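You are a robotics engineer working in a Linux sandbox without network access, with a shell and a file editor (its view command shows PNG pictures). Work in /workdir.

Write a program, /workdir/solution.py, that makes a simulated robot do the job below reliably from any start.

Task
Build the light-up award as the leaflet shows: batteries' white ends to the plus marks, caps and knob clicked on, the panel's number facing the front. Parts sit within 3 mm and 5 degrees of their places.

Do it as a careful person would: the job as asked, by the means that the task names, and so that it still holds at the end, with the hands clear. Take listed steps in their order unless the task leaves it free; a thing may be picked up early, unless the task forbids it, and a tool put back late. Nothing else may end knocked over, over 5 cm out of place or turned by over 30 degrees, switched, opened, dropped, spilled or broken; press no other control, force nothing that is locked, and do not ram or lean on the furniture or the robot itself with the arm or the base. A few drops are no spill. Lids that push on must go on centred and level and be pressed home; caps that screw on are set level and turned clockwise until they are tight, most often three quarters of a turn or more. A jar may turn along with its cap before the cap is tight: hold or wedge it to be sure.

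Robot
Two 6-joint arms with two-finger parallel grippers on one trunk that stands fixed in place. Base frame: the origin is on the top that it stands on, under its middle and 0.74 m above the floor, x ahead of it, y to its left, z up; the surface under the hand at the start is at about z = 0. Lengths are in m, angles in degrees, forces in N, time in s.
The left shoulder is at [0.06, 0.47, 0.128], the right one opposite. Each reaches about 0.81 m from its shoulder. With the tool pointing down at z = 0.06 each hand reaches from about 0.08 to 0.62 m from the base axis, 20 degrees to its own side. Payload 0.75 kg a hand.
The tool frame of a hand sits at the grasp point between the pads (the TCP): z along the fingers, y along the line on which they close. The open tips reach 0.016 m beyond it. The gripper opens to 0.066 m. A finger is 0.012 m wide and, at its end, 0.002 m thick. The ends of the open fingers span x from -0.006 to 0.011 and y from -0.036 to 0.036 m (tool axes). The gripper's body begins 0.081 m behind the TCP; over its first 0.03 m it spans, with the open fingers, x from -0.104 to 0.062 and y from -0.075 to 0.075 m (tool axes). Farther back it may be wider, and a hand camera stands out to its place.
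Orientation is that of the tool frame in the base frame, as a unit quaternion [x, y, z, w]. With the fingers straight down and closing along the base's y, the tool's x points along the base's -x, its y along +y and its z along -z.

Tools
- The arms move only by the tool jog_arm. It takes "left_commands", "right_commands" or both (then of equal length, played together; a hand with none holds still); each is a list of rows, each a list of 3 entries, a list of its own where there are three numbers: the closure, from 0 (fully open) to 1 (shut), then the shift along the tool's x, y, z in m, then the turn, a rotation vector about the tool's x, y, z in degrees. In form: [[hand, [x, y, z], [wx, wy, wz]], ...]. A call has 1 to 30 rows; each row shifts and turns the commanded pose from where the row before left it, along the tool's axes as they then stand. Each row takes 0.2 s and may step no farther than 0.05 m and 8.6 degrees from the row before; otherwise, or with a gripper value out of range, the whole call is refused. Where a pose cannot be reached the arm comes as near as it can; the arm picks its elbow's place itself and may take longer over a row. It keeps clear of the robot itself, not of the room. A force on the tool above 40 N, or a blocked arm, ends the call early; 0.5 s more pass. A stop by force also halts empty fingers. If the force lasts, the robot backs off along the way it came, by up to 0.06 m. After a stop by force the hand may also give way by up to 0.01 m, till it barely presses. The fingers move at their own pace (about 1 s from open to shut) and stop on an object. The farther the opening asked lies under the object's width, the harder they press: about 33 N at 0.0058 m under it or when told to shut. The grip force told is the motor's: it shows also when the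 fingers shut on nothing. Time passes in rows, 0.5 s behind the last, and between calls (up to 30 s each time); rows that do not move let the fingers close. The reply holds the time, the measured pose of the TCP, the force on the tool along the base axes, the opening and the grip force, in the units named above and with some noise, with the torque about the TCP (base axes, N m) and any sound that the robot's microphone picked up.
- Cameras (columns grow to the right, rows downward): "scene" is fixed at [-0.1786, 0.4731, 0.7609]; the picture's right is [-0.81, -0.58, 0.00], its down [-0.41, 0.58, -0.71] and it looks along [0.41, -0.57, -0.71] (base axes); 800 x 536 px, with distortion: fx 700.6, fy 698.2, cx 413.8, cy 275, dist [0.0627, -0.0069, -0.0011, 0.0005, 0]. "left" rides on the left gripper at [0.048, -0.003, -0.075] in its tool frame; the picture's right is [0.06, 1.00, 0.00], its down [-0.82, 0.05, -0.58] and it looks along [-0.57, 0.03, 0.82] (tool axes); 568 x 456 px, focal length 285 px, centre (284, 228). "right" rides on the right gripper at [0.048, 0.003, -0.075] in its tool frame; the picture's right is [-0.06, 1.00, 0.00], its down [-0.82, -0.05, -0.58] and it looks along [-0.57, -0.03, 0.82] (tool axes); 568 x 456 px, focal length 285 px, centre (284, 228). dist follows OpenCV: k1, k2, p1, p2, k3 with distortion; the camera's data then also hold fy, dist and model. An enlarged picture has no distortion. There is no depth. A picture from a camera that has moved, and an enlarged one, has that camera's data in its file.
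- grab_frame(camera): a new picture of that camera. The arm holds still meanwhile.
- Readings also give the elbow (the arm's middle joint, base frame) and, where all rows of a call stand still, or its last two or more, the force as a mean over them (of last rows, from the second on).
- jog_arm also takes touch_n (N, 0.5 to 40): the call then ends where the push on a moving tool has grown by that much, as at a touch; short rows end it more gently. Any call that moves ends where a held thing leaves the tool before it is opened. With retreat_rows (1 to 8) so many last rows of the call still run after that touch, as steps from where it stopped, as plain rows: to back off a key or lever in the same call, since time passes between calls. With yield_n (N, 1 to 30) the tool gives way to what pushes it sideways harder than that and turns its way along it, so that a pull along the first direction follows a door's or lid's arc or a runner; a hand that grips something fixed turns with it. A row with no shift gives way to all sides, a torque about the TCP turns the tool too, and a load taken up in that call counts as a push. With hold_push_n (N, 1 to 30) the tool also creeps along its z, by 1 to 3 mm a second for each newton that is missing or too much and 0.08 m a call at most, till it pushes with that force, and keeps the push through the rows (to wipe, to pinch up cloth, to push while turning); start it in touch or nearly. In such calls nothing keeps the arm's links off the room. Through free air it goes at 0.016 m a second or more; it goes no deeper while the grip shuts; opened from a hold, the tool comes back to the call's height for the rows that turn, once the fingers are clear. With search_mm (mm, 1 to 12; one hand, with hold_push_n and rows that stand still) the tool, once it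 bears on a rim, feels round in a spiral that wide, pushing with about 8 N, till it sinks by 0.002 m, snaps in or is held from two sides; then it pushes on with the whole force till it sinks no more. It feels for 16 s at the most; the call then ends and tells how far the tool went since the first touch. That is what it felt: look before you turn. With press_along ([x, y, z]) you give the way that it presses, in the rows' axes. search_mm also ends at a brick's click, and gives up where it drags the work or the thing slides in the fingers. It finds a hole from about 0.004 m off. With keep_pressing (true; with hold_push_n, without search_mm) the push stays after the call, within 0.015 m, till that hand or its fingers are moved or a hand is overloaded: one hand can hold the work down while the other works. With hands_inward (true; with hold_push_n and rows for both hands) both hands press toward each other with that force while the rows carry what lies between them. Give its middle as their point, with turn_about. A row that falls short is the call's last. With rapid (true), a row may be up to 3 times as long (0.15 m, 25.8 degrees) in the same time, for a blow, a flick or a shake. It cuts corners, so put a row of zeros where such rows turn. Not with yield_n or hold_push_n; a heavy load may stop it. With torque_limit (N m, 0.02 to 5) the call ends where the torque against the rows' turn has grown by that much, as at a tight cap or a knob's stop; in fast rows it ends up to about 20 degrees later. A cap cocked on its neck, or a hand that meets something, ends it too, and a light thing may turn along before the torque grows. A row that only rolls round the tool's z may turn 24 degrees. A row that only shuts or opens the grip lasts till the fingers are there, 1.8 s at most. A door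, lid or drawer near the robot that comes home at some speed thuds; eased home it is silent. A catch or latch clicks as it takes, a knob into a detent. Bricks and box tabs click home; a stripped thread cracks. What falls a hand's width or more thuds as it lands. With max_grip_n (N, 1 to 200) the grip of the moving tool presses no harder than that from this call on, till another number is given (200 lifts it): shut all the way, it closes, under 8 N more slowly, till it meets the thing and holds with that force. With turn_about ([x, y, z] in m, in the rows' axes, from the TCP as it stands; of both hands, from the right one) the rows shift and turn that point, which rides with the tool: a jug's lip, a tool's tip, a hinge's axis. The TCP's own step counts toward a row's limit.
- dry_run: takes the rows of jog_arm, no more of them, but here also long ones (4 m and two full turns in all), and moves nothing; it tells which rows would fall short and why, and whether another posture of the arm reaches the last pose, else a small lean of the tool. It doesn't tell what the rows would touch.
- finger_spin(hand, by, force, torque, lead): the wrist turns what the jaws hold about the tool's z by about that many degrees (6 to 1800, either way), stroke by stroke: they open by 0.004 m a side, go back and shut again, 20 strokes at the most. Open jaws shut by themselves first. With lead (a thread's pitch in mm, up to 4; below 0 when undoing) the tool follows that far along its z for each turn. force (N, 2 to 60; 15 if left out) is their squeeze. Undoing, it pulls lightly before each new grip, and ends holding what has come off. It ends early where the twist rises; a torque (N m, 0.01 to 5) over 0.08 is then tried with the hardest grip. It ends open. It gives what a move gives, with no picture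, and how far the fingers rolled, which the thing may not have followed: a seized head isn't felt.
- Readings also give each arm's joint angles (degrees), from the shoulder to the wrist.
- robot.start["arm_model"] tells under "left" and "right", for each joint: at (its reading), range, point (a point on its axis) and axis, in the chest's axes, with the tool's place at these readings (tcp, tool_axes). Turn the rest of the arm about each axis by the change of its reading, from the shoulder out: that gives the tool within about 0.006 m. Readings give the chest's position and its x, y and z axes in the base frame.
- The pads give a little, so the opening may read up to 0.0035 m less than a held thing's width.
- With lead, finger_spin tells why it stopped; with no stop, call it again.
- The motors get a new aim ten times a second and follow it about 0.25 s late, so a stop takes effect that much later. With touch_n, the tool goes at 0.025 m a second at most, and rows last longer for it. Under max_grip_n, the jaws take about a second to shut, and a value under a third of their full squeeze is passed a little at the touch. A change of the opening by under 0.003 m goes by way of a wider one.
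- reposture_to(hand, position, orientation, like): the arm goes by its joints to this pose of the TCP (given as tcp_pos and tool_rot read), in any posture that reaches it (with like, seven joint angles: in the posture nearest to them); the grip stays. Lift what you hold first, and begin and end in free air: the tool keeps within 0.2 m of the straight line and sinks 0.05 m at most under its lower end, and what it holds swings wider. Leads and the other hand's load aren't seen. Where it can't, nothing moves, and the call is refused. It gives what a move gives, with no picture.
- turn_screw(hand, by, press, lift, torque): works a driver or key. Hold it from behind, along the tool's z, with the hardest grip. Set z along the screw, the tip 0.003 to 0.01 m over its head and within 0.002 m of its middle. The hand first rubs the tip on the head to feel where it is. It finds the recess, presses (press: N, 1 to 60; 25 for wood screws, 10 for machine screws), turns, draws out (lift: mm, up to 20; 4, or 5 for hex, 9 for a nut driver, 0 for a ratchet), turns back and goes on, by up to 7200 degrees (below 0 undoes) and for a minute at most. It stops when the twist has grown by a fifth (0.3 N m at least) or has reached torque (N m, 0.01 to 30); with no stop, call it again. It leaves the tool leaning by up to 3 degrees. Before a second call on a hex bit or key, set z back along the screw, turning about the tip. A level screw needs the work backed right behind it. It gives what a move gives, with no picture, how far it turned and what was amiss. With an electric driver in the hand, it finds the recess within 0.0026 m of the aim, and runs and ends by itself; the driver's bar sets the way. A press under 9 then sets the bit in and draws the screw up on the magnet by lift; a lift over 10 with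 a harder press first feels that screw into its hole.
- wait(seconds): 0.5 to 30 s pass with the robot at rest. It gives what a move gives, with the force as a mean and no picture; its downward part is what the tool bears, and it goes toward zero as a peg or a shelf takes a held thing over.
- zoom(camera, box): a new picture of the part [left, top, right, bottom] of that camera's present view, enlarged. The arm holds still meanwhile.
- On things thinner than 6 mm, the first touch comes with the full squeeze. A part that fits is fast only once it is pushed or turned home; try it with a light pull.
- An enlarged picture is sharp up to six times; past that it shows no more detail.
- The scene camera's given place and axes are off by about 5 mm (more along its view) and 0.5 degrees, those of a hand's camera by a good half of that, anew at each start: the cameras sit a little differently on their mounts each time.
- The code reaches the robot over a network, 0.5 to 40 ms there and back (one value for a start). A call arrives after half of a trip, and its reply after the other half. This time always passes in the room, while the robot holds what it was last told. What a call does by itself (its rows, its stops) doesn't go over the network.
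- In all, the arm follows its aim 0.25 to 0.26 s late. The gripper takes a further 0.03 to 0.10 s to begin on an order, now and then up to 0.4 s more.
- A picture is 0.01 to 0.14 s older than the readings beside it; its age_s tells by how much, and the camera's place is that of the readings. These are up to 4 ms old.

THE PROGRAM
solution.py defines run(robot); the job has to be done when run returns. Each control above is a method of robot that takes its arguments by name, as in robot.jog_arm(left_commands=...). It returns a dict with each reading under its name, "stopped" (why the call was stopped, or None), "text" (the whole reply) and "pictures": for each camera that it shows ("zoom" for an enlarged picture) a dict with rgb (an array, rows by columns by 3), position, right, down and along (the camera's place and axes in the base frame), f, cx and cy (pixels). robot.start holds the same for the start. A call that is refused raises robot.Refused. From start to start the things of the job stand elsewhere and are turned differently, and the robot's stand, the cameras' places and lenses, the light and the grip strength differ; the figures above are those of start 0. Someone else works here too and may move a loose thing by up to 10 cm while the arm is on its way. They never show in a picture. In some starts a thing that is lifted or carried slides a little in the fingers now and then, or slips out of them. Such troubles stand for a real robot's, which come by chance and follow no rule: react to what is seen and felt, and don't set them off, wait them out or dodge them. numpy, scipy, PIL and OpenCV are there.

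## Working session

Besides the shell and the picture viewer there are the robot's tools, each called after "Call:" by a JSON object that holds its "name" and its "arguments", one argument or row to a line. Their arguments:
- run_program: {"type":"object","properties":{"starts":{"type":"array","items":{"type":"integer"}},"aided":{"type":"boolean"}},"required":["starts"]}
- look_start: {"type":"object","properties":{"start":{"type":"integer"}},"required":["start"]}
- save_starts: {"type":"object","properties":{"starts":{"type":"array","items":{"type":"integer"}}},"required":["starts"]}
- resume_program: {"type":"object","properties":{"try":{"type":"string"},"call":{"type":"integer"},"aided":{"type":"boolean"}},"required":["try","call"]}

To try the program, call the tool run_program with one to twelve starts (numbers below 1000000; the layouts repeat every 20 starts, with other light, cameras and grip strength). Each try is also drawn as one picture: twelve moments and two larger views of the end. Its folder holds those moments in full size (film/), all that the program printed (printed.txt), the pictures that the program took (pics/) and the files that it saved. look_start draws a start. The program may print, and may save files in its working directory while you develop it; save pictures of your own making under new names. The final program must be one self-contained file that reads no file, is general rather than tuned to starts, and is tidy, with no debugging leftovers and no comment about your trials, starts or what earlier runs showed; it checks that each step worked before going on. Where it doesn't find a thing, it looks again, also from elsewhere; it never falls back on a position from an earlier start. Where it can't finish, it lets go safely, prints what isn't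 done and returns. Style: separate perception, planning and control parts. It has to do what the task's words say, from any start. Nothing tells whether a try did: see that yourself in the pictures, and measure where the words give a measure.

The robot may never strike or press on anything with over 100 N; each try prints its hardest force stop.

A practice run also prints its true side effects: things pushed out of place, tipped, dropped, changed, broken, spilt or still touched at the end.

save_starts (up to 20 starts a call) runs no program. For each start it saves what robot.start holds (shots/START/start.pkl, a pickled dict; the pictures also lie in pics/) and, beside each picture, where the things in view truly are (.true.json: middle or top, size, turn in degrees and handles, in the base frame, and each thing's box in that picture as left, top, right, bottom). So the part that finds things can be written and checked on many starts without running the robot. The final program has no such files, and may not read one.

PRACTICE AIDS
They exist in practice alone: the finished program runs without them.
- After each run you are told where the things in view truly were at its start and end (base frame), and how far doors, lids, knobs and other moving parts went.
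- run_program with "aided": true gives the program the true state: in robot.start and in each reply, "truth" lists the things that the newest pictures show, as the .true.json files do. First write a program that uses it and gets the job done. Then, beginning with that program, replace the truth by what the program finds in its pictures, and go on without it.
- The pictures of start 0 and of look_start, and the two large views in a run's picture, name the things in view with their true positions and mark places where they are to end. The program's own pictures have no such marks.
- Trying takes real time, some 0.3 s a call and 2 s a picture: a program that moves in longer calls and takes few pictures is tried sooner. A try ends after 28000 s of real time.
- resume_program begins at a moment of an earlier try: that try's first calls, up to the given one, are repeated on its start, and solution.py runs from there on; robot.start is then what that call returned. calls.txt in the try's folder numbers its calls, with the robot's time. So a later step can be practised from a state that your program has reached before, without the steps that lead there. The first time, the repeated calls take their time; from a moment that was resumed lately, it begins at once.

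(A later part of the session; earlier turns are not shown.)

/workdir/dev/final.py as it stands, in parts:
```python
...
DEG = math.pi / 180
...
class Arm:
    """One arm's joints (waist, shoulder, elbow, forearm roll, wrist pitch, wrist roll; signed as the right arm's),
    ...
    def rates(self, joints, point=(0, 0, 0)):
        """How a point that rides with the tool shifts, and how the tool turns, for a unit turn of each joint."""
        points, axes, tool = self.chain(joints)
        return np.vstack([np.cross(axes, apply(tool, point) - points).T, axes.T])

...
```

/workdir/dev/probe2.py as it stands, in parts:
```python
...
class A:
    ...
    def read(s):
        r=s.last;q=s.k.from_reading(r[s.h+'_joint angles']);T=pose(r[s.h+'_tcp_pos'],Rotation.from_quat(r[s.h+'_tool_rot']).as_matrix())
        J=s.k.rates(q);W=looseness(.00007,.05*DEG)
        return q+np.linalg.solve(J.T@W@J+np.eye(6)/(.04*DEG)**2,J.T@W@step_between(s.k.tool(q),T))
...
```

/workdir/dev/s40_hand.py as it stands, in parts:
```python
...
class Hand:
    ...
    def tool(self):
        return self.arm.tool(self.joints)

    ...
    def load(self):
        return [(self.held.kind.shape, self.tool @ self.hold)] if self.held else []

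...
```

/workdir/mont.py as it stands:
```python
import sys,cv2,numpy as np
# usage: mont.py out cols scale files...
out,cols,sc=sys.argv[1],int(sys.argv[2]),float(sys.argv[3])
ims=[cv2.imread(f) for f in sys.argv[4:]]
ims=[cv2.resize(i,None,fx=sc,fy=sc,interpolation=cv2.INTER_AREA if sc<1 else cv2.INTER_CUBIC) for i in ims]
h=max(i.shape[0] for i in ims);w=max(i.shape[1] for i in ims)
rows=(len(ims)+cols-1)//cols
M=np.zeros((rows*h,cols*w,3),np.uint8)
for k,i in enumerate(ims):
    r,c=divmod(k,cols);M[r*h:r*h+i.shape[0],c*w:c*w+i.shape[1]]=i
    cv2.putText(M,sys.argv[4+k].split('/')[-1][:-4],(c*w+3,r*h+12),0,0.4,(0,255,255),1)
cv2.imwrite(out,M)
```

View /tmp/m.png

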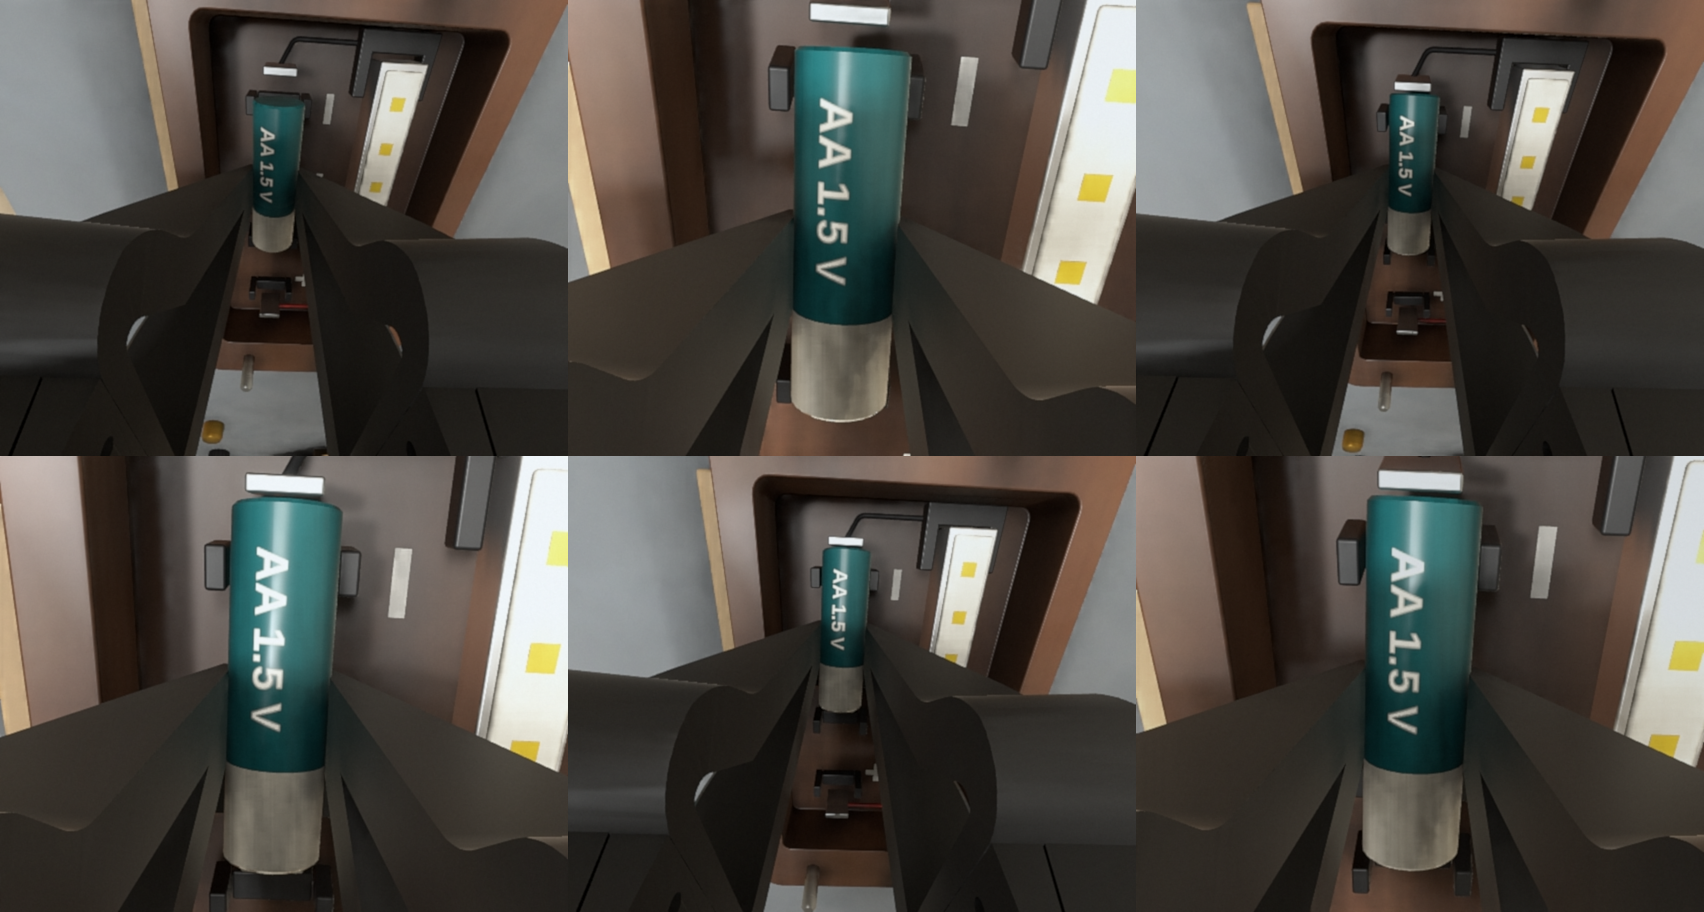

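```bash
cd /workdir/dev; cat probe_lib.py | head -80; echo ------; cat probe2.py; echo ------; cat probe3.py; ls ../runs/00[3-7]*; 
```

```text
import pickle,cv2,time
class A:
    def __init__(s,robot,h):
        s.r=robot;s.h=h;s.last=robot.start;s.p=np.array(robot.start[h+'_tcp_pos']);s.R=Rot.from_quat(robot.start[h+'_tool_rot']).as_matrix();s.g=0;s.log=[]
    def go(s,p,R,g=None,step=0.04,ang=8,tail=1,**k):
        if g is not None: s.g=g
        p=np.array(p,float);rv=Rot.from_matrix(s.R.T@R).as_rotvec(degrees=True)
        n=int(max(1,np.ceil(np.linalg.norm(p-s.p)/step),np.ceil(np.linalg.norm(rv)/ang)))
        rows=[];d=(p-s.p)/n
        for i in range(n):
            rows.append([s.g,(s.R.T@d).tolist(),(rv/n).tolist()]);s.p=s.p+d;s.R=s.R@Rot.from_rotvec(rv/n,degrees=True).as_matrix()
        rows+=[[s.g,[0,0,0],[0,0,0]]]*tail
        for i in range(0,len(rows),30):
            s.last=s.r.jog_arm(**{s.h+'_commands':rows[i:i+30]},**k)
            if s.last['stopped']: print('STOP',s.last['stopped'])
        return s.last
    def rec(s,tag,box=None,full=True):
        e=dict(tag=tag,h=s.h,cp=s.p.copy(),cR=s.R.copy(),read={k:v for k,v in s.last.items() if k not in('pictures','text')})
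        if full: e['pic']=s.r.grab_frame(camera=s.h)['pictures'][s.h]
        if box is not None: e['zoom']=s.r.zoom(camera=s.h,box=box)['pictures']['zoom']
        s.log.append(e);return e
def proj(P,X):
    d=np.atleast_2d(X)-P['position'];z=d@P['along']
    return np.stack([P['cx']+P['f']*(d@P['right'])/z,P['cy']+P['f']*(d@P['down'])/z],1)
def boxof(P,X,m=1.3):
    u=proj(P,X);c=(u.min(0)+u.max(0))/2;h=(u.max(0)-u.min(0))/2*m;H,W=P['rgb'].shape[:2]
    return [int(max(0,c[0]-h[0])),int(max(0,c[1]-h[1])),int(min(W,c[0]+h[0])),int(min(H,c[1]+h[1]))]
def corners(c,sz): return np.array([[c[0]+a*sz[0]/2,c[1]+b*sz[1]/2,c[2]+d*sz[2]/2] for a in(-1,1) for b in(-1,1) for d in(-1,1)])
D=ry(np.pi)
r_=np.radians
------
import pickle
class A:
    def __init__(s,robot,h):
        s.r=robot;s.h=h;s.k=Kinematics(h,robot.start);s.last=robot.start;s.q=s.read();s.g=0;s.log=[];s.hist=[]
    def read(s):
        r=s.last;q=s.k.from_reading(r[s.h+'_joint angles']);T=pose(r[s.h+'_tcp_pos'],Rotation.from_quat(r[s.h+'_tool_rot']).as_matrix())
        J=s.k.rates(q);W=looseness(.00007,.05*DEG)
        return q+np.linalg.solve(J.T@W@J+np.eye(6)/(.04*DEG)**2,J.T@W@step_between(s.k.tool(q),T))
    def goq(s,q,g=None,step=0.04,ang=8,tail=2,n=1,**k):
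        if g is not None: s.g=g
        while True:
            Ts=[s.k.tool(s.q+(q-s.q)*i/n) for i in range(n+1)];st=[step_between(a,b) for a,b in zip(Ts,Ts[1:])]
            if all(np.linalg.norm(x[:3])<step and np.linalg.norm(x[3:])<ang*DEG for x in st): break
            n+=1
        rows=[[s.g,x[:3].tolist(),(x[3:]/DEG).tolist()] for x in st]+[[s.g,[0,0,0],[0,0,0]]]*tail
        q0=s.read();c0=s.q
        for i in range(0,len(rows),30):
            s.last=s.r.jog_arm(**{s.h+'_commands':rows[i:i+30]},**k)
            if s.last['stopped'] or any('reach' in x for x in s.last): print('STOP',s.last['stopped'],[(x,y) for x,y in s.last.items() if 'reach' in x])
        s.q=q.copy();s.hist.append((c0,q0,s.q,s.read(),n));return s.last
    def go(s,T,**k):
        q=s.k.solve(T)
        if s.k.leeway(q)<0: return None
        return s.goq(q,**k)
    def rec(s,tag,box=None,full=True):
        e=dict(tag=tag,h=s.h,qc=s.q.copy(),q=s.read(),nh=len(s.hist),read={k:v for k,v in s.last.items() if k not in('pictures','text')})
        if full: e['pic']=s.r.grab_frame(camera=s.h)['pictures'][s.h]
        if box is not None: e['zoom']=s.r.zoom(camera=s.h,box=box)['pictures']['zoom']
        s.log.append(e);return e
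def boxof(P,X,m=1.3):
    u=View.of(P).project(X);c=(u.min(0)+u.max(0))/2;h=(u.max(0)-u.min(0))/2*m;H,W=P['rgb'].shape[:2]
    return [int(max(0,c[0]-h[0])),int(max(0,c[1]-h[1])),int(min(W,c[0]+h[0])),int(min(H,c[1]+h[1]))]
def corners(c,sz): return np.array([[c[0]+a*sz[0]/2,c[1]+b*sz[1]/2,c[2]+d*sz[2]/2] for a in(-1,1) for b in(-1,1) for d in(-1,1)])
D=rot_y(np.pi)
------
import pickle
from scipy.optimize import least_squares
D=rot_y(np.pi)
def fingermask(v):
    m=(cv2.GaussianBlur(v.rgb,(0,0),1).max(2)<75).astype(np.uint8);m[:155]=0;m=cv2.morphologyEx(m,cv2.MORPH_OPEN,np.ones((5,5)))
    n,l,st,_=cv2.connectedComponentsWithStats(m);o=np.zeros_like(m)
    for i in range(1,n):
        if st[i,4]>2500 and st[i,1]+st[i,3]>=m.shape[0]-1: o[l==i]=1
    v.valid=cv2.dilate(o,np.ones((7,7)))==0
def boxof(v,X,m=1.3):
    u=v.project(X);c=(u.min(0)+u.max(0))/2;h=(u.max(0)-u.min(0))/2*m;W,H=v.size
    return [int(max(0,c[0]-h[0])),int(max(0,c[1]-h[1])),int(min(W,c[0]+h[0])),int(min(H,c[1]+h[1]))]
def corners(c,sz): return np.array([[c[0]+a*sz[0]/2,c[1]+b*sz[1]/2,c[2]+d*sz[2]/2] for a in(-1,1) for b in(-1,1) for d in(-1,1)])
def aim(Rm,at,dist,side=0): return pose(at-Rm@unit([-.2,side,1])*dist-Rm@[0.048,0,-0.075],Rm)
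def calib(a,B):
    rng=np.random.default_rng(2);E=[]
    while len(E)<12:
        Rm=turn(np.r_[rng.uniform(-30,30,2)*DEG*(len(E)%2),0])@rot_z(rng.uniform(-80,80)*DEG)@D
        T=aim(Rm,B[:3,3]+[0,0,.02],rng.uniform(.2,.27),rng.uniform(-.2,.2))
        if T[2,3]<.13 or a.leeway(T)<0 or a.line_to(T) is None: continue
        a.slide(T);v=a.look();fingermask(v);ray=unit(B[:3,3]-v.eye)
        gs=[pose(B[:3,3]+ray*d,turn(ray*x*DEG)) for x in(0,-3,3,-6,6) for d in(0,-.008,.008)]
        f=max([fit_shape([v],BASE,r[1],B,looseness(.03,.1),reaches=(8,6,4,3,2,2,2)) for r in search_shape(v,BASE,gs,0.035,0.001,keep=2)],key=lambda f:f.support)
        E.append((v.joints,inverse(v.camera)@f.place,np.linalg.cholesky(np.linalg.inv(np.linalg.inv(f.information)+np.diag(np.r_[[.0003]*3,[.05*DEG]*3]**2)))))
    sc=np.r_[[2*DEG]*6,[3*MM]*3,[.3*DEG]*3]
    cam=lambda x,q:stepped(a.arm.tool(q+x[:6]),x[6:])@a.given_mount
    r=least_squares(lambda y:np.concatenate([L.T@step_between(p,inverse(cam(y*sc,q))@B) for q,p,L in E]+[y]),np.zeros(12));x=r.x*sc
    a.offsets=x[:6];a.mount=stepped(np.eye(4),x[6:])@a.given_mount;print(a.side,'cal',r.cost,(x[:6]/DEG).round(2),(x[6:9]/MM).round(1))
def pack(v): return (v.rgb,v.camera,v.focal,v.centre)
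../runs/003_start0:
calls.txt
film
film.png
pics
printed.txt
solution.py

../runs/004_start3:
calls.txt
film
film.png
log.pkl
pics
printed.txt
solution.py

../runs/004_start5:
calls.txt
film
film.png
log.pkl
pics
printed.txt
solution.py

../runs/005_start0:
calls.txt
film
film.png
log.pkl
pics
printed.txt
solution.py

../runs/005_start2:
calls.txt
film
film.png
log.pkl
pics
printed.txt
solution.py

../runs/005_start7:
calls.txt
film
film.png
log.pkl
pics
printed.txt
solution.py

../runs/006_start17:
calls.txt
film
film.png
pics
printed.txt
solution.py

../runs/006_start5:
calls.txt
film
film.png
log.pkl
pics
printed.txt
solution.py

../runs/007_start15:
calls.txt
film
film.png
log.pkl
pics
printed.txt
solution.py

../runs/007_start7:
calls.txt
film
film.png
log.pkl
pics
printed.txt
solution.py
```

```bash
cd /workdir/dev; tail -45 p3.py; echo -----; tail -50 p4.py; echo; tail -40 p5.py
```

```text
def run(robot):
    np.set_printoptions(precision=2,suppress=True,linewidth=200)
    B=pose([0.257,0,0.015]);L,R=Hand(robot,'left'),Hand(robot,'right');out=[]
    truth={}
    for t in robot.start['truth']: truth.setdefault(t['name'],t)
    S=View.of(robot.start['pictures']['scene'])
    L.slide(pose([0.33,0.42,0.26],D));R.slide(pose([0.33,-0.42,0.26],D))
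    out.append(('scene base',pack(View.of(robot.zoom(camera='scene',box=boxof(S,corners(B[:3,3]+[0,0,.02],[.11,.2,.05]),1.1))['pictures']['zoom']))))
    rng=np.random.default_rng(0)
    for a,sg,names in((R,-1,['slotted cover','dome cap','dimmer knob']),(L,1,['led bar','teal battery','engraved panel'])):
        a.slide(pose([0.28,sg*0.1,0.24],D));calib(a,B)
        for k in range(8):
            T=pose(B[:3,3]+[rng.uniform(-.03,.03),rng.uniform(-.06,.06),.09],rot_z(rng.uniform(-1,1))@D)
            if a.leeway(T)<0: continue
            a.slide(raised(T,.04));a.slide(T);m0=a.miss(T,[0,0,0]);n=len(a.sounds);t0=robot.wait(seconds=.5)['time']
            ok=a.settle(T,across=.3*MM);t1=robot.wait(seconds=.5)['time'];s='%s first %s ok %s n %.0f '%(a.side,m0[:3]*1e3,ok,(t1-t0-.5)/.92)
            for i in range(1,7):
                G=raised(T,-.003*i);a.nudge(a.joints_for(G)-a.joints);s+=str((a.miss(G,[0,0,0])[:3]*1e3).round(1))
            print(s)
        for yaw in(0,90,45):
            T=pose([.22,sg*.14,.17],rot_z(yaw*DEG)@D);a.slide(T)
            for w in((.066,.0) if yaw<90 else (.03,)):
                a.open_to(w);a.open_to(w)
                out.append(('hand',a.side,a.tool,a.width,a.mount,pack(View.of(robot.zoom(camera='scene',box=boxof(S,corners(T[:3,3]+[0,0,.09],[.2,.2,.22]),1.0))['pictures']['zoom'])),pack(a.look()),pack(a.look([134,110,434,290]))))
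        a.open_to(.066)
        for n in names:
            t=truth[n];c=np.array(t['centre']);r=max(t['size'])
            for yaw,tilt in((0,0),(70,20),(-70,20),(0,35)):
                Rm=rot_z(yaw*DEG)@rot_y(-tilt*DEG)@D
                T=aim(Rm,c,{'slotted cover':.24,'engraved panel':.26}.get(n,.16))
                if n=='engraved panel': T[2,3]=max(T[2,3],.2)
                U=pose(np.r_[T[:2,3],.22],Rm)
                if T[2,3]<.07 or a.leeway(T)<0 or a.line_to(U) is None: continue
                a.slide(U);a.slide(T);v=a.look();z=a.look(boxof(v,corners(c,[r,r,t['size'][2]]),1.1 if r>.06 else 1.5));out.append((n,t,pack(v),pack(z)));a.slide(U)
        a.slide(pose([0.33,sg*0.42,0.26],D))
    pickle.dump(out,open('log.pkl','wb'))
-----
import pickle
D=rot_y(np.pi)
def run(robot):
    L,R=Hand(robot,'left'),Hand(robot,'right');out=[]
    L.slide(pose([0.33,0.42,0.26],D));R.slide(pose([0.33,-0.42,0.26],D))
    a=R
    def rec(tag): out.append((tag,a.command.copy(),a.joints.copy(),a.force.copy()))
    a.slide(pose([0.28,-0.08,0.26],D));a.slide(pose([0.28,-0.08,0.16],D))
    for j in(1,2,0,4,3):
        for d,n in(((.1,36),(-.1,36),(.5,10),(-.5,10)) if j in(1,2) else ((.06,20),(-.06,20))):
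            for k in range(n):
                q=a.command.copy();q[j]+=d*DEG;a.send([q]);rec(j)
        for k in range(4): a.send([]);rec(j)
    T=pose([0.17,0.0,0.16],D);a.slide(T);a.open_to(0);a.slide(pose([0.17,0.0,0.055],D))
    for k in range(22):
        a.send([a.arm.solve(raised(a.arm.tool(a.command),-.003))],rest=2);rec('press')
        if a.force[2]>24: break
    for k in range(22):
        a.send([a.arm.solve(raised(a.arm.tool(a.command),.003))],rest=2);rec('press')
    r=robot.jog_arm(right_commands=[[0,[0,0,0],[0,0,0]]]*2,max_grip_n=20);print(r['text']);print(list(r))
    pickle.dump(out,open('log.pkl','wb'))

import pickle
def run(robot):
    np.set_printoptions(precision=2,suppress=True,linewidth=200)
    H=[Hand(robot,'left'),Hand(robot,'right')];truth={}
    for t in robot.start['truth']: truth.setdefault(t['name'],t)
    bd=truth['light kit board']['centre'];B=pose([bd[0]-.02,bd[1],.015])
    t=truth.get('light-up award leaflet',dict(centre=B[:3,3]+[.31,0,0],yaw=-90));LF=pose([*t['centre'][:2],0],rot_z((t['yaw']+90)*DEG))@pose([-.0965,0,0])
    things=[(ROOM,np.eye(4)),(draw_leaflet(),LF),(draw_panel(),shifted(B,[.135,.25,0]))]
    def go(h,T):
        o=H[1-H.index(h)];legs=Mover(h.arm,Obstacles(things,o.body()),h.width).route(h.joints,h.arm.solve(T))
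        if legs is None: print('no route');return False
        h.follow(*legs);return True
    park=lambda h:go(h,pose([.27,np.sign(h.arm.shoulder[1])*.47,.28],DOWN))
    views=[];out=[]
    for h in H: park(h)
    r=robot.grab_frame(camera='scene');scene=r['pictures']['scene'];tr=r['truth']
    cal=Calibration([h.arm for h in H],B)
    def sight(v,wide):
        ray=unit(cal.base[:3,3]-v.eye)
        gs=[pose(cal.base[:3,3]+ray*d,turn(ray*x*DEG)@cal.base[:3,:3]) for x in((0,-3,3,-6,6) if wide else (0,-2,2)) for d in((0,-.01,.01) if wide else (0,))]
        f=match_shape(v,BASE,gs,.045 if wide else .02,looseness(.03,.1))
        if f.support>.7 and f.count>300: cal.add(v,f)
        return '%.2f/%d'%(f.support,f.count)
    for h in H:
        vs=[]
        for T in survey_poses(h.arm):
            if go(h,T): vs.append(h.look())
        cal.fingers[h.arm]=sight_fingers(vs);cal.solve();s=[]
        for k,T in zip(range(9),calibration_poses(h.arm,B[:3,3])):
            if go(h,T):
                vs.append(h.look());s.append(sight(vs[-1],k<3))
                if k in(2,8): cal.solve()
        views+=vs;park(h);print(h.side,min(s))
    e=cal.errors(cal.unknowns);print('rms',np.sqrt((e[27:]**2).mean()),np.abs(e).max(),(cal.base[:3,3]-B[:3,3])*1e3,heading(cal.base[:3,0])/DEG)
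    pickle.dump(dict(views=[(H[0].arm is v.arm,dict(rgb=v.rgb,f=v.focal,cx=v.centre[0]+.5,cy=v.centre[1]+.5),v.reading,v.opening) for v in views],arms=[(h.arm.offsets,h.arm.mount,h.given_mount) for h in H],base=cal.base,scene=scene,truth=robot.start['truth'],truth2=tr,truth3=robot.grab_frame(camera='scene')['truth'],start={k:v for k,v in robot.start.items() if k in('arm_model','chest position')}),open('log.pkl','wb'))
```

```bash
cd /workdir; python - <<'E'
import pickle,numpy as np,glob
np.set_printoptions(precision=2,suppress=True,linewidth=220)
for f in glob.glob('runs/007*/log.pkl'):
    o=pickle.load(open(f,'rb'));print(f,len(o))
    for j in (1,2,0,4,3):
        r=[x for x in o if x[0]==j];c=np.degrees([x[1][j] for x in r]);q=np.degrees([x[2][j] for x in r]);F=np.array([x[3] for x in r])
        print('joint',j);print(' c',c-c[0]);print(' q',q-c[0]); 
        if j==1: print(' Fz',F[:,2].round(1))
    break
E
```

```text
runs/007_start15/log.pkl 358
joint 1
 c [ 0.   0.1  0.2  0.3  0.4  0.5  0.6  0.7  0.8  0.9  1.   1.1  1.2  1.3  1.4  1.5  1.6  1.7  1.8  1.9  2.   2.1  2.2  2.3  2.4  2.5  2.6  2.7  2.8  2.9  3.   3.1  3.2  3.3  3.4  3.5  3.4  3.3  3.2  3.1  3.   2.9  2.8
  2.7  2.6  2.5  2.4  2.3  2.2  2.1  2.   1.9  1.8  1.7  1.6  1.5  1.4  1.3  1.2  1.1  1.   0.9  0.8  0.7  0.6  0.5  0.4  0.3  0.2  0.1  0.  -0.1  0.4  0.9  1.4  1.9  2.4  2.9  3.4  3.9  4.4  4.9  4.4  3.9  3.4  2.9
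  2.4  1.9  1.4  0.9  0.4 -0.1 -0.1 -0.1 -0.1 -0.1]
 q [-0.46 -0.44 -0.44 -0.4  -0.39 -0.35 -0.33 -0.32  0.04  0.05  0.13  0.38  0.38  0.57  0.62  0.77  0.78  0.83  0.83  0.82  0.85  0.86  1.25  1.37  1.38  1.36  1.58  1.6   1.62  1.63  1.97  2.    1.98  2.05  2.38  2.39
  2.42  2.46  2.46  2.47  2.44  2.44  2.44  2.43  2.43  2.45  2.45  2.47  2.42  2.44  2.42  2.4   2.41  2.38  2.36  2.37  2.33  2.32  2.28  2.26  2.21  2.04  2.    2.01  1.81  1.77  1.77  1.54  1.53  1.52  1.36  1.17
  1.15  1.12  1.14  1.14  1.43  2.07  2.25  3.    3.69  3.78  3.8   3.8   3.81  3.78  3.33  3.03  2.73  2.02  1.86  1.25  1.22  1.19  1.18  1.14]
 Fz [-0.9  2.9  1.9  2.9  2.8  3.4  3.5  3.5 -1.3  0.5  0.5  1.4  1.4 -0.1  1.1 -0.7  2.1  0.3  0.6  2.   2.7  2.  -2.1 -0.3  2.4  2.5 -0.2  2.5  1.3  2.3 -0.2  1.4  1.3  2.5 -0.6  1.2 -0.2 -1.8 -1.  -0.7 -2.8  0.3 -1.3
 -0.9 -0.7 -2.5 -2.4  0.   2.4  1.  -0.2 -1.  -1.1 -0.6 -3.3 -3.3 -0.4 -0.4 -2.4 -2.4 -2.4 -1.1 -0.5 -1.5 -1.3 -3.8 -4.1 -1.  -2.2 -3.1 -2.1 -1.9  0.8 -2.  -0.3  1.1 -1.4 -1.2  2.2  0.  -2.   2.5 -2.   0.3  0.5  1.3
  0.4 -1.5 -3.6 -1.9 -4.5 -2.  -1.1 -1.2 -1.2 -1. ]
joint 2
 c [ 0.   0.1  0.2  0.3  0.4  0.5  0.6  0.7  0.8  0.9  1.   1.1  1.2  1.3  1.4  1.5  1.6  1.7  1.8  1.9  2.   2.1  2.2  2.3  2.4  2.5  2.6  2.7  2.8  2.9  3.   3.1  3.2  3.3  3.4  3.5  3.4  3.3  3.2  3.1  3.   2.9  2.8
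  2.7  2.6  2.5  2.4  2.3  2.2  2.1  2.   1.9  1.8  1.7  1.6  1.5  1.4  1.3  1.2  1.1  1.   0.9  0.8  0.7  0.6  0.5  0.4  0.3  0.2  0.1  0.  -0.1  0.4  0.9  1.4  1.9  2.4  2.9  3.4  3.9  4.4  4.9  4.4  3.9  3.4  2.9
  2.4  1.9  1.4  0.9  0.4 -0.1 -0.1 -0.1 -0.1 -0.1]
 q [0.19 0.15 0.4  0.64 0.61 0.6  0.62 0.72 0.76 1.12 1.13 1.17 1.2  1.44 1.59 1.6  1.67 1.73 1.74 1.85 2.23 2.31 2.27 2.3  2.4  2.65 2.66 2.75 2.78 2.84 3.09 3.1  3.56 3.61 3.6  3.62 3.61 3.61 3.62 3.61 3.6  3.42 3.44
 3.43 3.39 2.95 2.93 2.86 2.82 2.65 2.5  2.25 2.21 2.16 2.14 1.77 1.73 1.73 1.67 1.67 1.63 1.4  1.25 1.25 1.2  1.19 1.14 1.1  0.83 0.82 0.76 0.74 0.72 1.03 1.28 1.7  2.34 2.65 3.22 3.71 4.33 4.68 4.69 4.61 4.08 3.24
 2.75 2.23 1.71 1.33 0.86 0.11 0.08 0.02 0.02 0.01]
joint 0
 c [ 0.    0.06  0.12  0.18  0.24  0.3   0.36  0.42  0.48  0.54  0.6   0.66  0.72  0.78  0.84  0.9   0.96  1.02  1.08  1.14  1.08  1.02  0.96  0.9   0.84  0.78  0.72  0.66  0.6   0.54  0.48  0.42  0.36  0.3   0.24  0.18
  0.12  0.06  0.   -0.06 -0.06 -0.06 -0.06 -0.06]
 q [-0.13 -0.11 -0.05  0.01  0.08  0.15  0.21  0.27  0.28  0.35  0.35  0.36  0.45  0.55  0.67  0.75  0.77  0.8   0.8   0.81  0.83  0.85  0.84  0.84  0.84  0.83  0.74  0.63  0.61  0.46  0.41  0.4   0.35  0.31  0.15  0.15
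  0.16  0.08  0.07 -0.02 -0.04 -0.04 -0.05 -0.06]
joint 4
 c [ 0.    0.06  0.12  0.18  0.24  0.3   0.36  0.42  0.48  0.54  0.6   0.66  0.72  0.78  0.84  0.9   0.96  1.02  1.08  1.14  1.08  1.02  0.96  0.9   0.84  0.78  0.72  0.66  0.6   0.54  0.48  0.42  0.36  0.3   0.24  0.18
  0.12  0.06  0.   -0.06 -0.06 -0.06 -0.06 -0.06]
 q [-0.21 -0.21 -0.2  -0.18 -0.19  0.02  0.02  0.02  0.07  0.29  0.29  0.29  0.29  0.28  0.49  0.49  0.49  0.52  0.49  0.68  0.71  0.71  0.71  0.71  0.71  0.66  0.66  0.67  0.62  0.62  0.6   0.62  0.61  0.63  0.62  0.62
  0.65  0.54  0.54  0.53  0.52  0.21  0.1   0.1 ]
joint 3
 c [ 0.    0.06  0.12  0.18  0.24  0.3   0.36  0.42  0.48  0.54  0.6   0.66  0.72  0.78  0.84  0.9   0.96  1.02  1.08  1.14  1.08  1.02  0.96  0.9   0.84  0.78  0.72  0.66  0.6   0.54  0.48  0.42  0.36  0.3   0.24  0.18
  0.12  0.06 -0.   -0.06 -0.06 -0.06 -0.06 -0.06]
 q [0.05 0.02 0.02 0.02 0.02 0.23 0.23 0.23 0.52 0.53 0.53 0.57 0.52 0.52 0.52 0.7  0.7  0.7  0.7  0.93 0.93 0.93 0.93 0.95 0.83 0.82 0.82 0.83 0.82 0.84 0.71 0.71 0.69 0.69 0.63 0.11 0.11 0.11 0.11 0.13 0.12 0.13 0.12
 0.12]
```

```bash
cd /workdir; python - <<'E'
import pickle,numpy as np,glob
exec(open('dev/ld.py').read())
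np.set_printoptions(precision=2,suppress=True,linewidth=220)
st=pickle.load(open('shots/0/start.pkl','rb'));a=Arm('right',st)
for f in glob.glob('runs/007*/log.pkl')[:1]:
    o=pickle.load(open(f,'rb'));print(f,len(o))
    for x in o:
        if x[0]=='press':
            J=a.rates(x[2])
            print((a.tool(x[1])[:3,3]*1e3).round(1),(a.tool(x[2])[:3,3]*1e3).round(1),x[3],'dq',((x[1]-x[2])/DEG).round(2),'tau',(J[:3].T@x[3]).round(2)[:3])
E
cat runs/007_start15/printed.txt | head -30
```

```text
runs/007_start15/log.pkl 358
[169.5  -1.3  46.2] [170.6  -0.8  53.1] [0.51 1.84 2.83] dq [-0.04  0.92 -0.18  0.41  0.09 -0.1 ] tau [-0.04 -1.51 -1.38]
[169.5  -1.3  43.2] [170.6  -0.3  50.9] [0.29 1.16 2.71] dq [-0.05  0.9   0.03  0.39 -0.07 -0.1 ] tau [-0.01 -1.4  -1.13]
[169.5  -1.3  40.2] [170.7   0.4  47.7] [0.2  1.27 2.81] dq [-0.06  0.79  0.19  0.39 -0.09 -0.11] tau [ 0.05 -1.46 -1.18]
[169.5  -1.3  37.2] [170.8  -0.2  45.2] [0.18 1.54 2.9 ] dq [-0.03  0.96 -0.01  0.4  -0.04 -0.1 ] tau [ 0.09 -1.53 -1.29]
[169.5  -1.3  34.2] [170.9   0.3  41.4] [0.23 1.47 2.69] dq [-0.03  0.81  0.09  0.4   0.   -0.1 ] tau [ 0.05 -1.43 -1.21]
[169.5  -1.3  31.2] [170.8  -0.3  38.6] [0.14 1.2  2.81] dq [-0.03  0.88  0.    0.41 -0.07 -0.1 ] tau [ 0.07 -1.46 -1.16]
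[169.5  -1.3  28.2] [171.    0.2  34.7] [-0.49  0.69  3.63] dq [-0.02  0.72  0.1   0.41 -0.01 -0.1 ] tau [ 0.31 -1.81 -1.18]
[169.5  -1.3  25.2] [171.    0.2  34.6] [ 0.48  1.9  14.08] dq [-0.02  0.99  0.22  0.41 -0.36 -0.1 ] tau [-0.01 -6.98 -4.51]
[169.5  -1.3  22.2] [171.    0.1  34.6] [-0.12  1.79 15.71] dq [-0.03  1.38  0.17  0.43 -0.49 -0.  ] tau [ 0.26 -7.75 -4.89]
[169.5  -1.3  19.2] [171.    0.2  34.6] [-1.52 -2.97 18.67] dq [-0.01  1.67  0.28  0.38 -0.81  0.18] tau [ 0.39 -8.72 -4.13]
[169.5  -1.3  16.2] [171.    0.2  34.5] [-2.15 -4.79 21.35] dq [-0.01  1.98  0.34  0.38 -1.08  0.18] tau [ 0.48 -9.83 -4.27]
[169.5  -1.3  13.2] [171.    0.1  34.5] [-2.34 -8.04 25.65] dq [-0.    2.35  0.32  0.36 -1.28  0.29] tau [  0.21 -11.61  -4.44]
[169.5  -1.3  16.2] [171.1   0.1  34.5] [ -2.9  -10.83  20.26] dq [ 0.01  2.11  0.12  0.37 -0.8   0.29] tau [ 0.16 -8.74 -2.04]
[169.5  -1.3  19.2] [171.1   0.1  34.6] [-1.91 -6.71 15.48] dq [ 0.01  1.86 -0.06  0.37 -0.37  0.29] tau [ 0.15 -6.83 -2.07]
[169.5  -1.3  22.2] [171.1   0.1  34.6] [-1.92 -7.33 11.99] dq [ 0.01  1.59 -0.21  0.37  0.01  0.29] tau [ 0.09 -5.08 -0.9 ]
[169.5  -1.3  25.2] [171.1   0.1  34.7] [-1.52 -6.61  6.38] dq [-0.    1.36 -0.4   0.38  0.44  0.23] tau [-0.02 -2.45  0.4 ]
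[169.5  -1.3  28.2] [171.   -0.3  34.7] [-1.63 -5.98  1.82] dq [ 0.    1.06 -0.51  0.37  0.67  0.08] tau [ 0.1  -0.3   1.48]
[169.5  -1.3  31.2] [170.7  -2.2  34.6] [-1.76 -6.88  0.08] dq [ 0.02  0.77 -0.65  0.37  0.48  0.09] tau [0.06 0.62 2.25]
[169.5  -1.3  34.2] [171.   -3.   35.1] [-1.92 -7.19 -0.61] dq [ 0.06  0.52 -0.71  0.41  0.5   0.1 ] tau [0.1  0.98 2.54]
[169.5  -1.3  37.2] [170.9  -3.2  36.2] [-2.06 -7.31 -1.04] dq [ 0.08  0.3  -0.72  0.36  0.56  0.07] tau [0.15 1.2  2.7 ]
[169.5  -1.3  40.2] [170.9  -4.2  36.6] [-1.6  -5.84 -1.6 ] dq [ 0.09  0.06 -0.85  0.4   0.57  0.07] tau [0.1  1.32 2.36]
[169.5  -1.3  43.2] [171.   -4.1  38.3] [-1.41 -4.72 -1.82] dq [ 0.1  -0.19 -0.68  0.38  0.45  0.08] tau [0.13 1.31 2.05]
[169.5  -1.3  46.2] [170.9  -4.6  39.5] [-1.25 -4.69 -2.38] dq [ 0.1  -0.37 -0.74  0.4   0.47  0.07] tau [0.06 1.57 2.17]
[169.5  -1.3  49.2] [171.   -3.9  41.7] [-1.38 -3.97 -2.43] dq [ 0.1  -0.57 -0.55  0.38  0.45  0.08] tau [0.2  1.53 1.97]
[169.5  -1.3  52.2] [171.1  -4.5  43. ] [-0.93 -2.93 -3.01] dq [ 0.13 -0.77 -0.57  0.38  0.38  0.09] tau [0.11 1.7  1.77]
[169.5  -1.3  55.2] [171.   -4.7  44.2] [-0.34 -2.67 -3.35] dq [ 0.12 -0.98 -0.57  0.39  0.4   0.08] tau [-0.14  1.83  1.74]
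[169.5  -1.3  58.2] [170.9  -4.3  46.6] [-0.3  -2.3  -3.48] dq [ 0.11 -1.13 -0.43  0.35  0.32  0.09] tau [-0.12  1.85  1.66]
[169.5  -1.3  61.2] [171.   -5.1  47.1] [-0.46 -0.54 -3.53] dq [ 0.13 -1.3  -0.66  0.38  0.49  0.09] tau [0.15 1.74 1.16]
[169.5  -1.3  64.2] [171.1  -5.7  49.1] [ 0.51  2.39 -3.88] dq [ 0.15 -1.29 -0.87  0.38  0.65  0.1 ] tau [0.03 1.66 0.31]
[169.5  -1.3  67.2] [170.7  -5.8  51.1] [ 0.36 -0.4  -4.63] dq [ 0.12 -1.45 -0.81  0.35  0.52  0.1 ] tau [-0.21  2.23  1.36]
[169.5  -1.3  70.2] [170.8  -5.6  54.3] [ 0.09  0.19 -4.56] dq [ 0.13 -1.43 -0.8   0.35  0.52  0.1 ] tau [-0.02  2.16  1.19]
[169.5  -1.3  73.2] [170.6  -5.6  58. ] [ 0.25  0.02 -4.61] dq [ 0.11 -1.28 -0.9   0.34  0.58  0.09] tau [-0.11  2.2   1.24]
[169.5  -1.3  76.2] [170.8  -5.8  61.6] [ 0.02 -0.2  -4.32] dq [ 0.13 -1.23 -0.87  0.36  0.44  0.1 ] tau [-0.03  2.07  1.25]
[169.5  -1.3  79.2] [170.7  -6.1  64.5] [ 0.31  0.01 -4.48] dq [ 0.13 -1.19 -0.96  0.35  0.44  0.1 ] tau [-0.14  2.13  1.21]
time: 349.1
left_tcp_pos: [0.326, 0.4223, 0.2648]
left_tool_rot: [0.001, 1.0, -0.004, 0.009]
left_force: [0.1, -0.9, -0.5]
left_mean force: [0.02, -0.32, 0.01]
left_ft_torque: [0.03, 0.0, -0.01]
left_width: 0.066
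left_gripper_force: 0.0
left_joint angles: [9.9, -17.2, 0.0, 101.0, 0.3, 95.1, 9.8]
left_elbow: [0.0289, 0.4752, 0.4317]
right_tcp_pos: [0.1698, -0.0058, 0.0655]
right_tool_rot: [0.001, 1.0, -0.021, -0.003]
right_force: [0.9, -0.3, -3.4]
right_mean force: [-0.35, 0.13, -3.96]
right_ft_torque: [0.17, -0.07, 0.0]
right_width: 0.066
right_gripper_force: 0.1
right_joint angles: [76.8, 29.7, 0.0, 78.5, -0.2, 74.2, 76.8]
right_elbow: [0.1061, -0.2749, 0.3591]
right joints allow a turn about the tool's z of: [90.0, -250.0]
chest position: [0.0001, 0.0003, 0.1281]
chest axes: [[1.0, 0.0, 0.0], [0.0, 1.0, 0.0], [0.0, 0.0, 1.0]]
['stopped', 'text', 'time', 'left_tcp_pos', 'left_tool_rot', 'left_force', 'left_mean force', 'left_ft_torque', 'left_width', 'left_gripper_force', 'left_joint angles', 'left_elbow', 'right_tcp_pos', 'right_tool_rot', 'right_force', 'right_mean force', 'right_ft_torque', 'right_width', 'right_gripper_force', 'right_joint angles', 'right_elbow', "right joints allow a turn about the tool's z of", 'chest position', 'chest axes', 'pictures']
```

```bash
cd /workdir; sed -n 148,156p runs/010_start103/calls.txt; cat > solution.py <<'E'
import numpy as np,cv2
def run(robot):
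    def show(tag,r):
        print(tag,r['time'],r['left_tcp_pos'],r.get('left_mean force',r['left_force']),r['stopped'],[(k,v) for k,v in r.items() if not k.startswith(('left_','right','chest')) and k not in('text','pictures','truth','time','stopped')])
    def pic(n):
        r=robot.zoom(camera='left',box=[180,50,400,300]);cv2.imwrite(n+'.png',r['pictures']['zoom']['rgb'][...,::-1])
        print([(t['name'],t['centre'],t['yaw'],t['tilt']) for t in r.get('truth',[]) if t['name'] in('teal battery','light base','led bar')])
    Z=[1,[0,0,0],[0,0,0]]
    show('start',robot.start);pic('a')
    for f in (3,6,10,15):
        r=robot.jog_arm(left_commands=[Z]*10,hold_push_n=f);show('push %d'%f,r);pic('p%d'%f)
    print(r['text'])
E
```

```text
148 248.9 s jog_arm
149 249.8 s jog_arm
150 250.8 s jog_arm
151 251.7 s jog_arm
152 251.8 s zoom
153 251.8 s grab_frame
154 253.2 s jog_arm
155 253.2 s zoom
156 253.3 s grab_frame
```

Call:
{"name": "resume_program", "arguments": {
  "try": "010_start103",
  "call": 151,
  "aided": true
}}

```text
start 103: the program ran to its end; ended at 262 s after 9 calls; force stops 0; side effects: ls cell0 is still touched; picture: runs/011_start103/film.png
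truly, at the start (base frame, m): led bar middle [0.365, 0.065, 0.023], turned 83.0 degrees; slotted cover middle [0.338, -0.319, 0.033], turned 30.0 degrees; engraved panel middle [0.392, 0.25, 0.082], turned -90.0 degrees; teal battery middle [0.134, -0.048, 0.022], turned -6.0 degrees; teal battery middle [0.175, 0.259, 0.022], turned 68.0 degrees; dome cap middle [0.174, -0.09, 0.022], turned 68.0 degrees; dome cap middle [0.192, -0.24, 0.022], turned -90.0 degrees; dimmer knob middle [0.192, -0.31, 0.023], turned -90.0 degrees; light base middle [0.257, 0.0, 0.038], turned -90.0 degrees; light kit board middle [0.277, 0.0, 0.019], turned -90.0 degrees; light-up award leaflet middle [0.558, 0.0, 0.133], turned -90.0 degrees
truly, at the end (base frame, m): led bar middle [0.276, 0.0, 0.029], turned 90.0 degrees; slotted cover middle [0.338, -0.319, 0.033], turned 30.0 degrees; engraved panel middle [0.392, 0.25, 0.082], turned -90.0 degrees; teal battery middle [0.24, 0.027, 0.032], turned -91.0 degrees; teal battery middle [0.175, 0.259, 0.022], turned 68.0 degrees; dome cap middle [0.174, -0.09, 0.022], turned 68.0 degrees; dome cap middle [0.192, -0.24, 0.022], turned -90.0 degrees; dimmer knob middle [0.192, -0.31, 0.023], turned -90.0 degrees; light base middle [0.258, -0.001, 0.038], turned -90.0 degrees; light kit board middle [0.277, 0.0, 0.019], turned -90.0 degrees; light-up award leaflet middle [0.558, 0.0, 0.133], turned -90.0 degrees
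4, 0.1034], 'tool_axes': [[-1.0, -0.0036, 0.0063], [-0.0036, 0.9999, -0.0107], [-0.0062, -0.0107, -0.9999]]}})]
[('led bar', [0.276, 0.0, 0.029], 90.0, 0), ('teal battery', [0.24, 0.027, 0.036], -91.0, 12), ('teal battery', [0.175, 0.259, 0.022], 68.0, 0), ('light base', [0.258, -0.001, 0.038], -90.0, 0)]
push 3 254.3 [0.2441, 0.0226, 0.0499] [-3.89, 2.37, 6.53] None [("left joints allow a turn about the tool's z of", [150.0, -190.0])]
[('led bar', [0.276, 0.0, 0.029], 90.0, 0), ('teal battery', [0.24, 0.027, 0.036], -91.0, 12), ('teal battery', [0.175, 0.259, 0.022], 68.0, 0), ('light base', [0.258, -0.001, 0.038], -90.0, 0)]
push 6 256.9 [0.2441, 0.0226, 0.0498] [-3.02, -0.15, 8.29] None [("left joints allow a turn about the tool's z of", [150.0, -190.0])]
[('led bar', [0.276, 0.0, 0.029], 90.0, 0), ('teal battery', [0.24, 0.027, 0.036], -91.0, 12), ('teal battery', [0.175, 0.259, 0.022], 68.0, 0), ('light base', [0.258, -0.001, 0.038], -90.0, 0)]
push 10 259.5 [0.2441, 0.0224, 0.048] [-2.36, -1.64, 11.13] None [("left joints allow a turn about the tool's z of", [150.0, -190.0])]
[('led bar', [0.276, 0.0, 0.029], 90.0, 0), ('teal battery', [0.24, 0.027, 0.035], -91.0, 8), ('teal battery', [0.175, 0.259, 0.022], 68.0, 0), ('light base', [0.258, -0.001, 0.038], -90.0, 0)]
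push 15 262.1 [0.244, 0.0219, 0.0432] [-3.13, -1.07, 15.89] None [("left joints allow a turn about the tool's z of", [150.0, -190.0]), ('heard', 'snap')]
[('led bar', [0.276, 0.0, 0.029], 90.0, 0), ('teal battery', [0.24, 0.027, 0.032], -91.0, 1), ('teal battery', [0.175, 0.259, 0.022], 68.0, 0), ('light base', [0.258, -0.001, 0.038], -90.0, 0)]
time: 262.1
left_tcp_pos: [0.244, 0.0219, 0.0432]
left_tool_rot: [0.715, 0.699, 0.018, 0.003]
left_force: [-3.4, -2.2, 18.0]
left_mean force: [-3.13, -1.07, 15.89]
left_ft_torque: [0.29, 0.17, 0.09]
left_width: 0.0132
left_gripper_force: 25.3
left_joint angles: [68.5, 31.4, 0.0, 80.2, -2.2, 68.9, -21.9]
left_elbow: [0.1363, 0.277, 0.3531]
right_tcp_pos: [0.2603, -0.4755, 0.2836]
right_tool_rot: [0.0, 1.0, 0.004, -0.004]
right_force: [0.3, -0.2, 0.1]
right_mean force: [0.06, 0.0, 0.06]
right_ft_torque: [0.0, 0.03, -0.02]
right_width: 0.0659
right_gripper_force: 0.1
right_joint angles: [-2.0, -28.6, 0.0, 106.4, 0.5, 102.7, -2.0]
right_elbow: [-0.0311, -0.467, 0.42]
left joints allow a turn about the tool's z of: [150.0, -190.0]
chest position: [0.0001, 0.0001, 0.128]
chest axes: [[1.0, 0.0, 0.0001], [0.0, 1.0, 0.0], [-0.0001, 0.0, 1.0]]
heard: snap
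```

```bash
cd /workdir/runs/011_start103; python ../../mont.py /tmp/m.png 4 0.9 a.png p6.png p10.png p15.png
```

```text
(no output)
```

View /tmp/m.png

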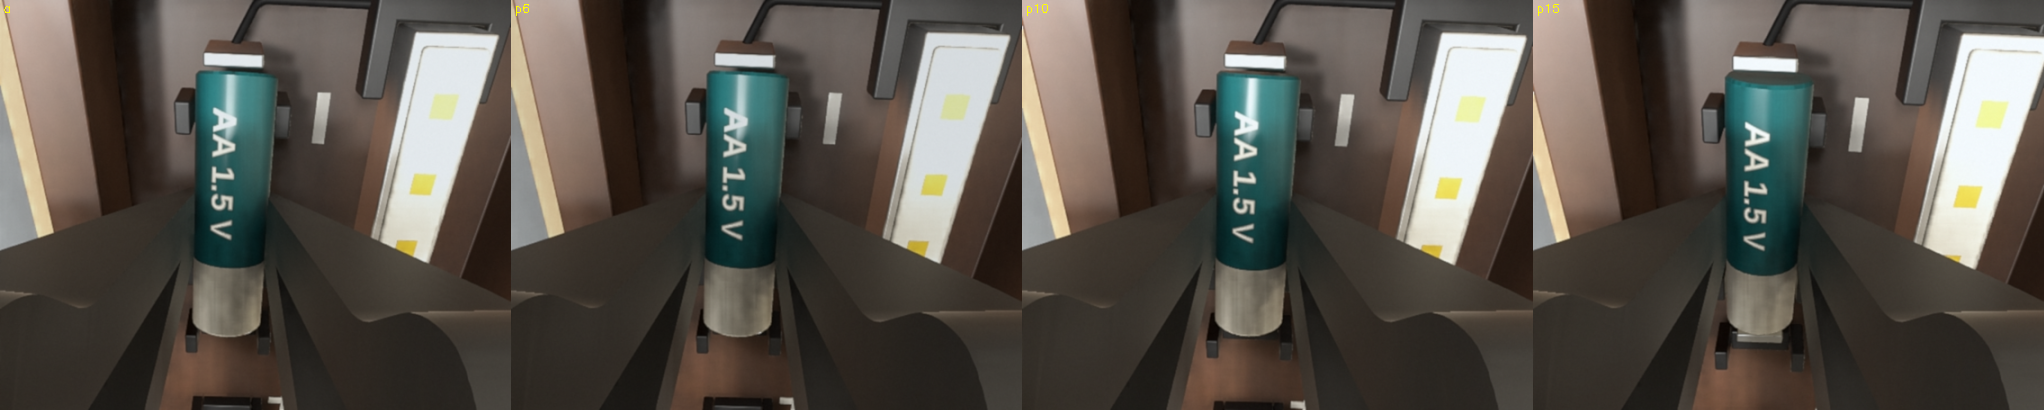

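```bash
cd /workdir; cat > solution.py <<'E'
import numpy as np,cv2
def run(robot):
    def show(tag,r):
        print(tag,r['time'],r['left_tcp_pos'],r.get('left_mean force',r['left_force']),r['stopped'],r.get('heard'))
    def pic(n,box=[180,50,400,300]):
        r=robot.zoom(camera='left',box=box);cv2.imwrite(n+'.png',r['pictures']['zoom']['rgb'][...,::-1])
        print([(t['name'],t['centre'],t['yaw'],t['tilt'],t['foot_top_z']) for t in r.get('truth',[]) if t['name'] in('teal battery','light base')])
    Z=[1,[0,0,0],[0,0,0]]
    r=robot.jog_arm(left_commands=[Z]*10,hold_push_n=22);show('push',r);pic('a')
    r=robot.jog_arm(left_commands=[Z]*3);show('rest',r)
    r=robot.jog_arm(left_commands=[[.65,[0,0,0],[0,0,0]]]*3);show('open',r);pic('b')
    r=robot.jog_arm(left_commands=[[.65,[0,0,-.03],[0,0,0]]]*2);show('up',r)
    r=robot.jog_arm(left_commands=[[0,[-.02,0,0],[0,0,0]]]*3+[[0,[0,0,0],[0,0,0]]]*2);show('up',r);pic('c',[180,20,400,220])
    r=robot.jog_arm(left_commands=[[0,[-.015,0,0],[0,0,0]]]*2+[[0,[0,0,0],[0,0,0]]]*2);show('up',r);pic('d',[180,0,400,160])
    r=robot.zoom(camera='scene',box=[370,215,490,295]);cv2.imwrite('e.png',r['pictures']['zoom']['rgb'][...,::-1])
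E
```

```text
(no output)
```

Call:
{"name": "resume_program", "arguments": {
  "try": "011_start103",
  "call": 160,
  "aided": true
}}

```text
start 103: the program ran to its end; ended at 271 s after 11 calls; force stops 0; side effects: none; picture: runs/012_start103/film.png
truly, at the start (base frame, m): led bar middle [0.365, 0.065, 0.023], turned 83.0 degrees; slotted cover middle [0.338, -0.319, 0.033], turned 30.0 degrees; engraved panel middle [0.392, 0.25, 0.082], turned -90.0 degrees; teal battery middle [0.134, -0.048, 0.022], turned -6.0 degrees; teal battery middle [0.175, 0.259, 0.022], turned 68.0 degrees; dome cap middle [0.174, -0.09, 0.022], turned 68.0 degrees; dome cap middle [0.192, -0.24, 0.022], turned -90.0 degrees; dimmer knob middle [0.192, -0.31, 0.023], turned -90.0 degrees; light base middle [0.257, 0.0, 0.038], turned -90.0 degrees; light kit board middle [0.277, 0.0, 0.019], turned -90.0 degrees; light-up award leaflet middle [0.558, 0.0, 0.133], turned -90.0 degrees
truly, at the end (base frame, m): led bar middle [0.276, 0.0, 0.029], turned 90.0 degrees; slotted cover middle [0.338, -0.319, 0.033], turned 30.0 degrees; engraved panel middle [0.392, 0.25, 0.082], turned -90.0 degrees; teal battery middle [0.24, 0.027, 0.032], turned -91.0 degrees; dome cap middle [0.174, -0.09, 0.022], turned 68.0 degrees; dome cap middle [0.192, -0.24, 0.022], turned -90.0 degrees; dimmer knob middle [0.192, -0.31, 0.023], turned -90.0 degrees; light base middle [0.258, -0.001, 0.038], turned -90.0 degrees; light kit board middle [0.277, 0.0, 0.019], turned -90.0 degrees; light-up award leaflet middle [0.558, 0.0, 0.133], turned -90.0 degrees
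push 264.7 [0.2439, 0.0209, 0.0383] [-4.66, 1.76, 22.23] None None
[('teal battery', [0.24, 0.027, 0.032], -91.0, 1, [0.025, 0.039]), ('teal battery', [0.175, 0.259, 0.022], 68.0, 0, [0.015, 0.029]), ('light base', [0.258, -0.001, 0.038], -90.0, 0, [0.015, 0.06])]
rest 265.9 [0.244, 0.0209, 0.0383] [-5.0, 2.13, 24.79] None None
open 267.3 [0.2427, 0.0207, 0.0383] [-5.74, 2.42, 22.79] None None
[('teal battery', [0.24, 0.027, 0.032], -91.0, 1, [0.025, 0.039]), ('teal battery', [0.175, 0.259, 0.022], 68.0, 0, [0.015, 0.029]), ('light base', [0.258, -0.001, 0.038], -90.0, 0, [0.015, 0.06])]
up 268.3 [0.2447, 0.0287, 0.0586] [0.0, 1.3, -4.5] None None
up 269.8 [0.2462, -0.0323, 0.0731] [-4.13, 12.01, -1.93] None None
[('teal battery', [0.24, 0.027, 0.032], -91.0, 1, [0.025, 0.039]), ('teal battery', [0.175, 0.259, 0.022], 68.0, 0, [0.015, 0.029]), ('light base', [0.258, -0.001, 0.038], -90.0, 0, [0.015, 0.06])]
up 271.2 [0.2463, -0.0629, 0.0723] [-5.11, 14.93, -2.08] None None
[('teal battery', [0.24, 0.027, 0.032], -91.0, 1, [0.025, 0.039]), ('teal battery', [0.175, 0.259, 0.022], 68.0, 0, [0.015, 0.029]), ('light base', [0.258, -0.001, 0.038], -90.0, 0, [0.015, 0.06])]
```

```bash
cd /workdir/runs/012_start103; python ../../mont.py /tmp/m.png 3 1 b.png c.png d.png e.png
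```

```text
(no output)
```

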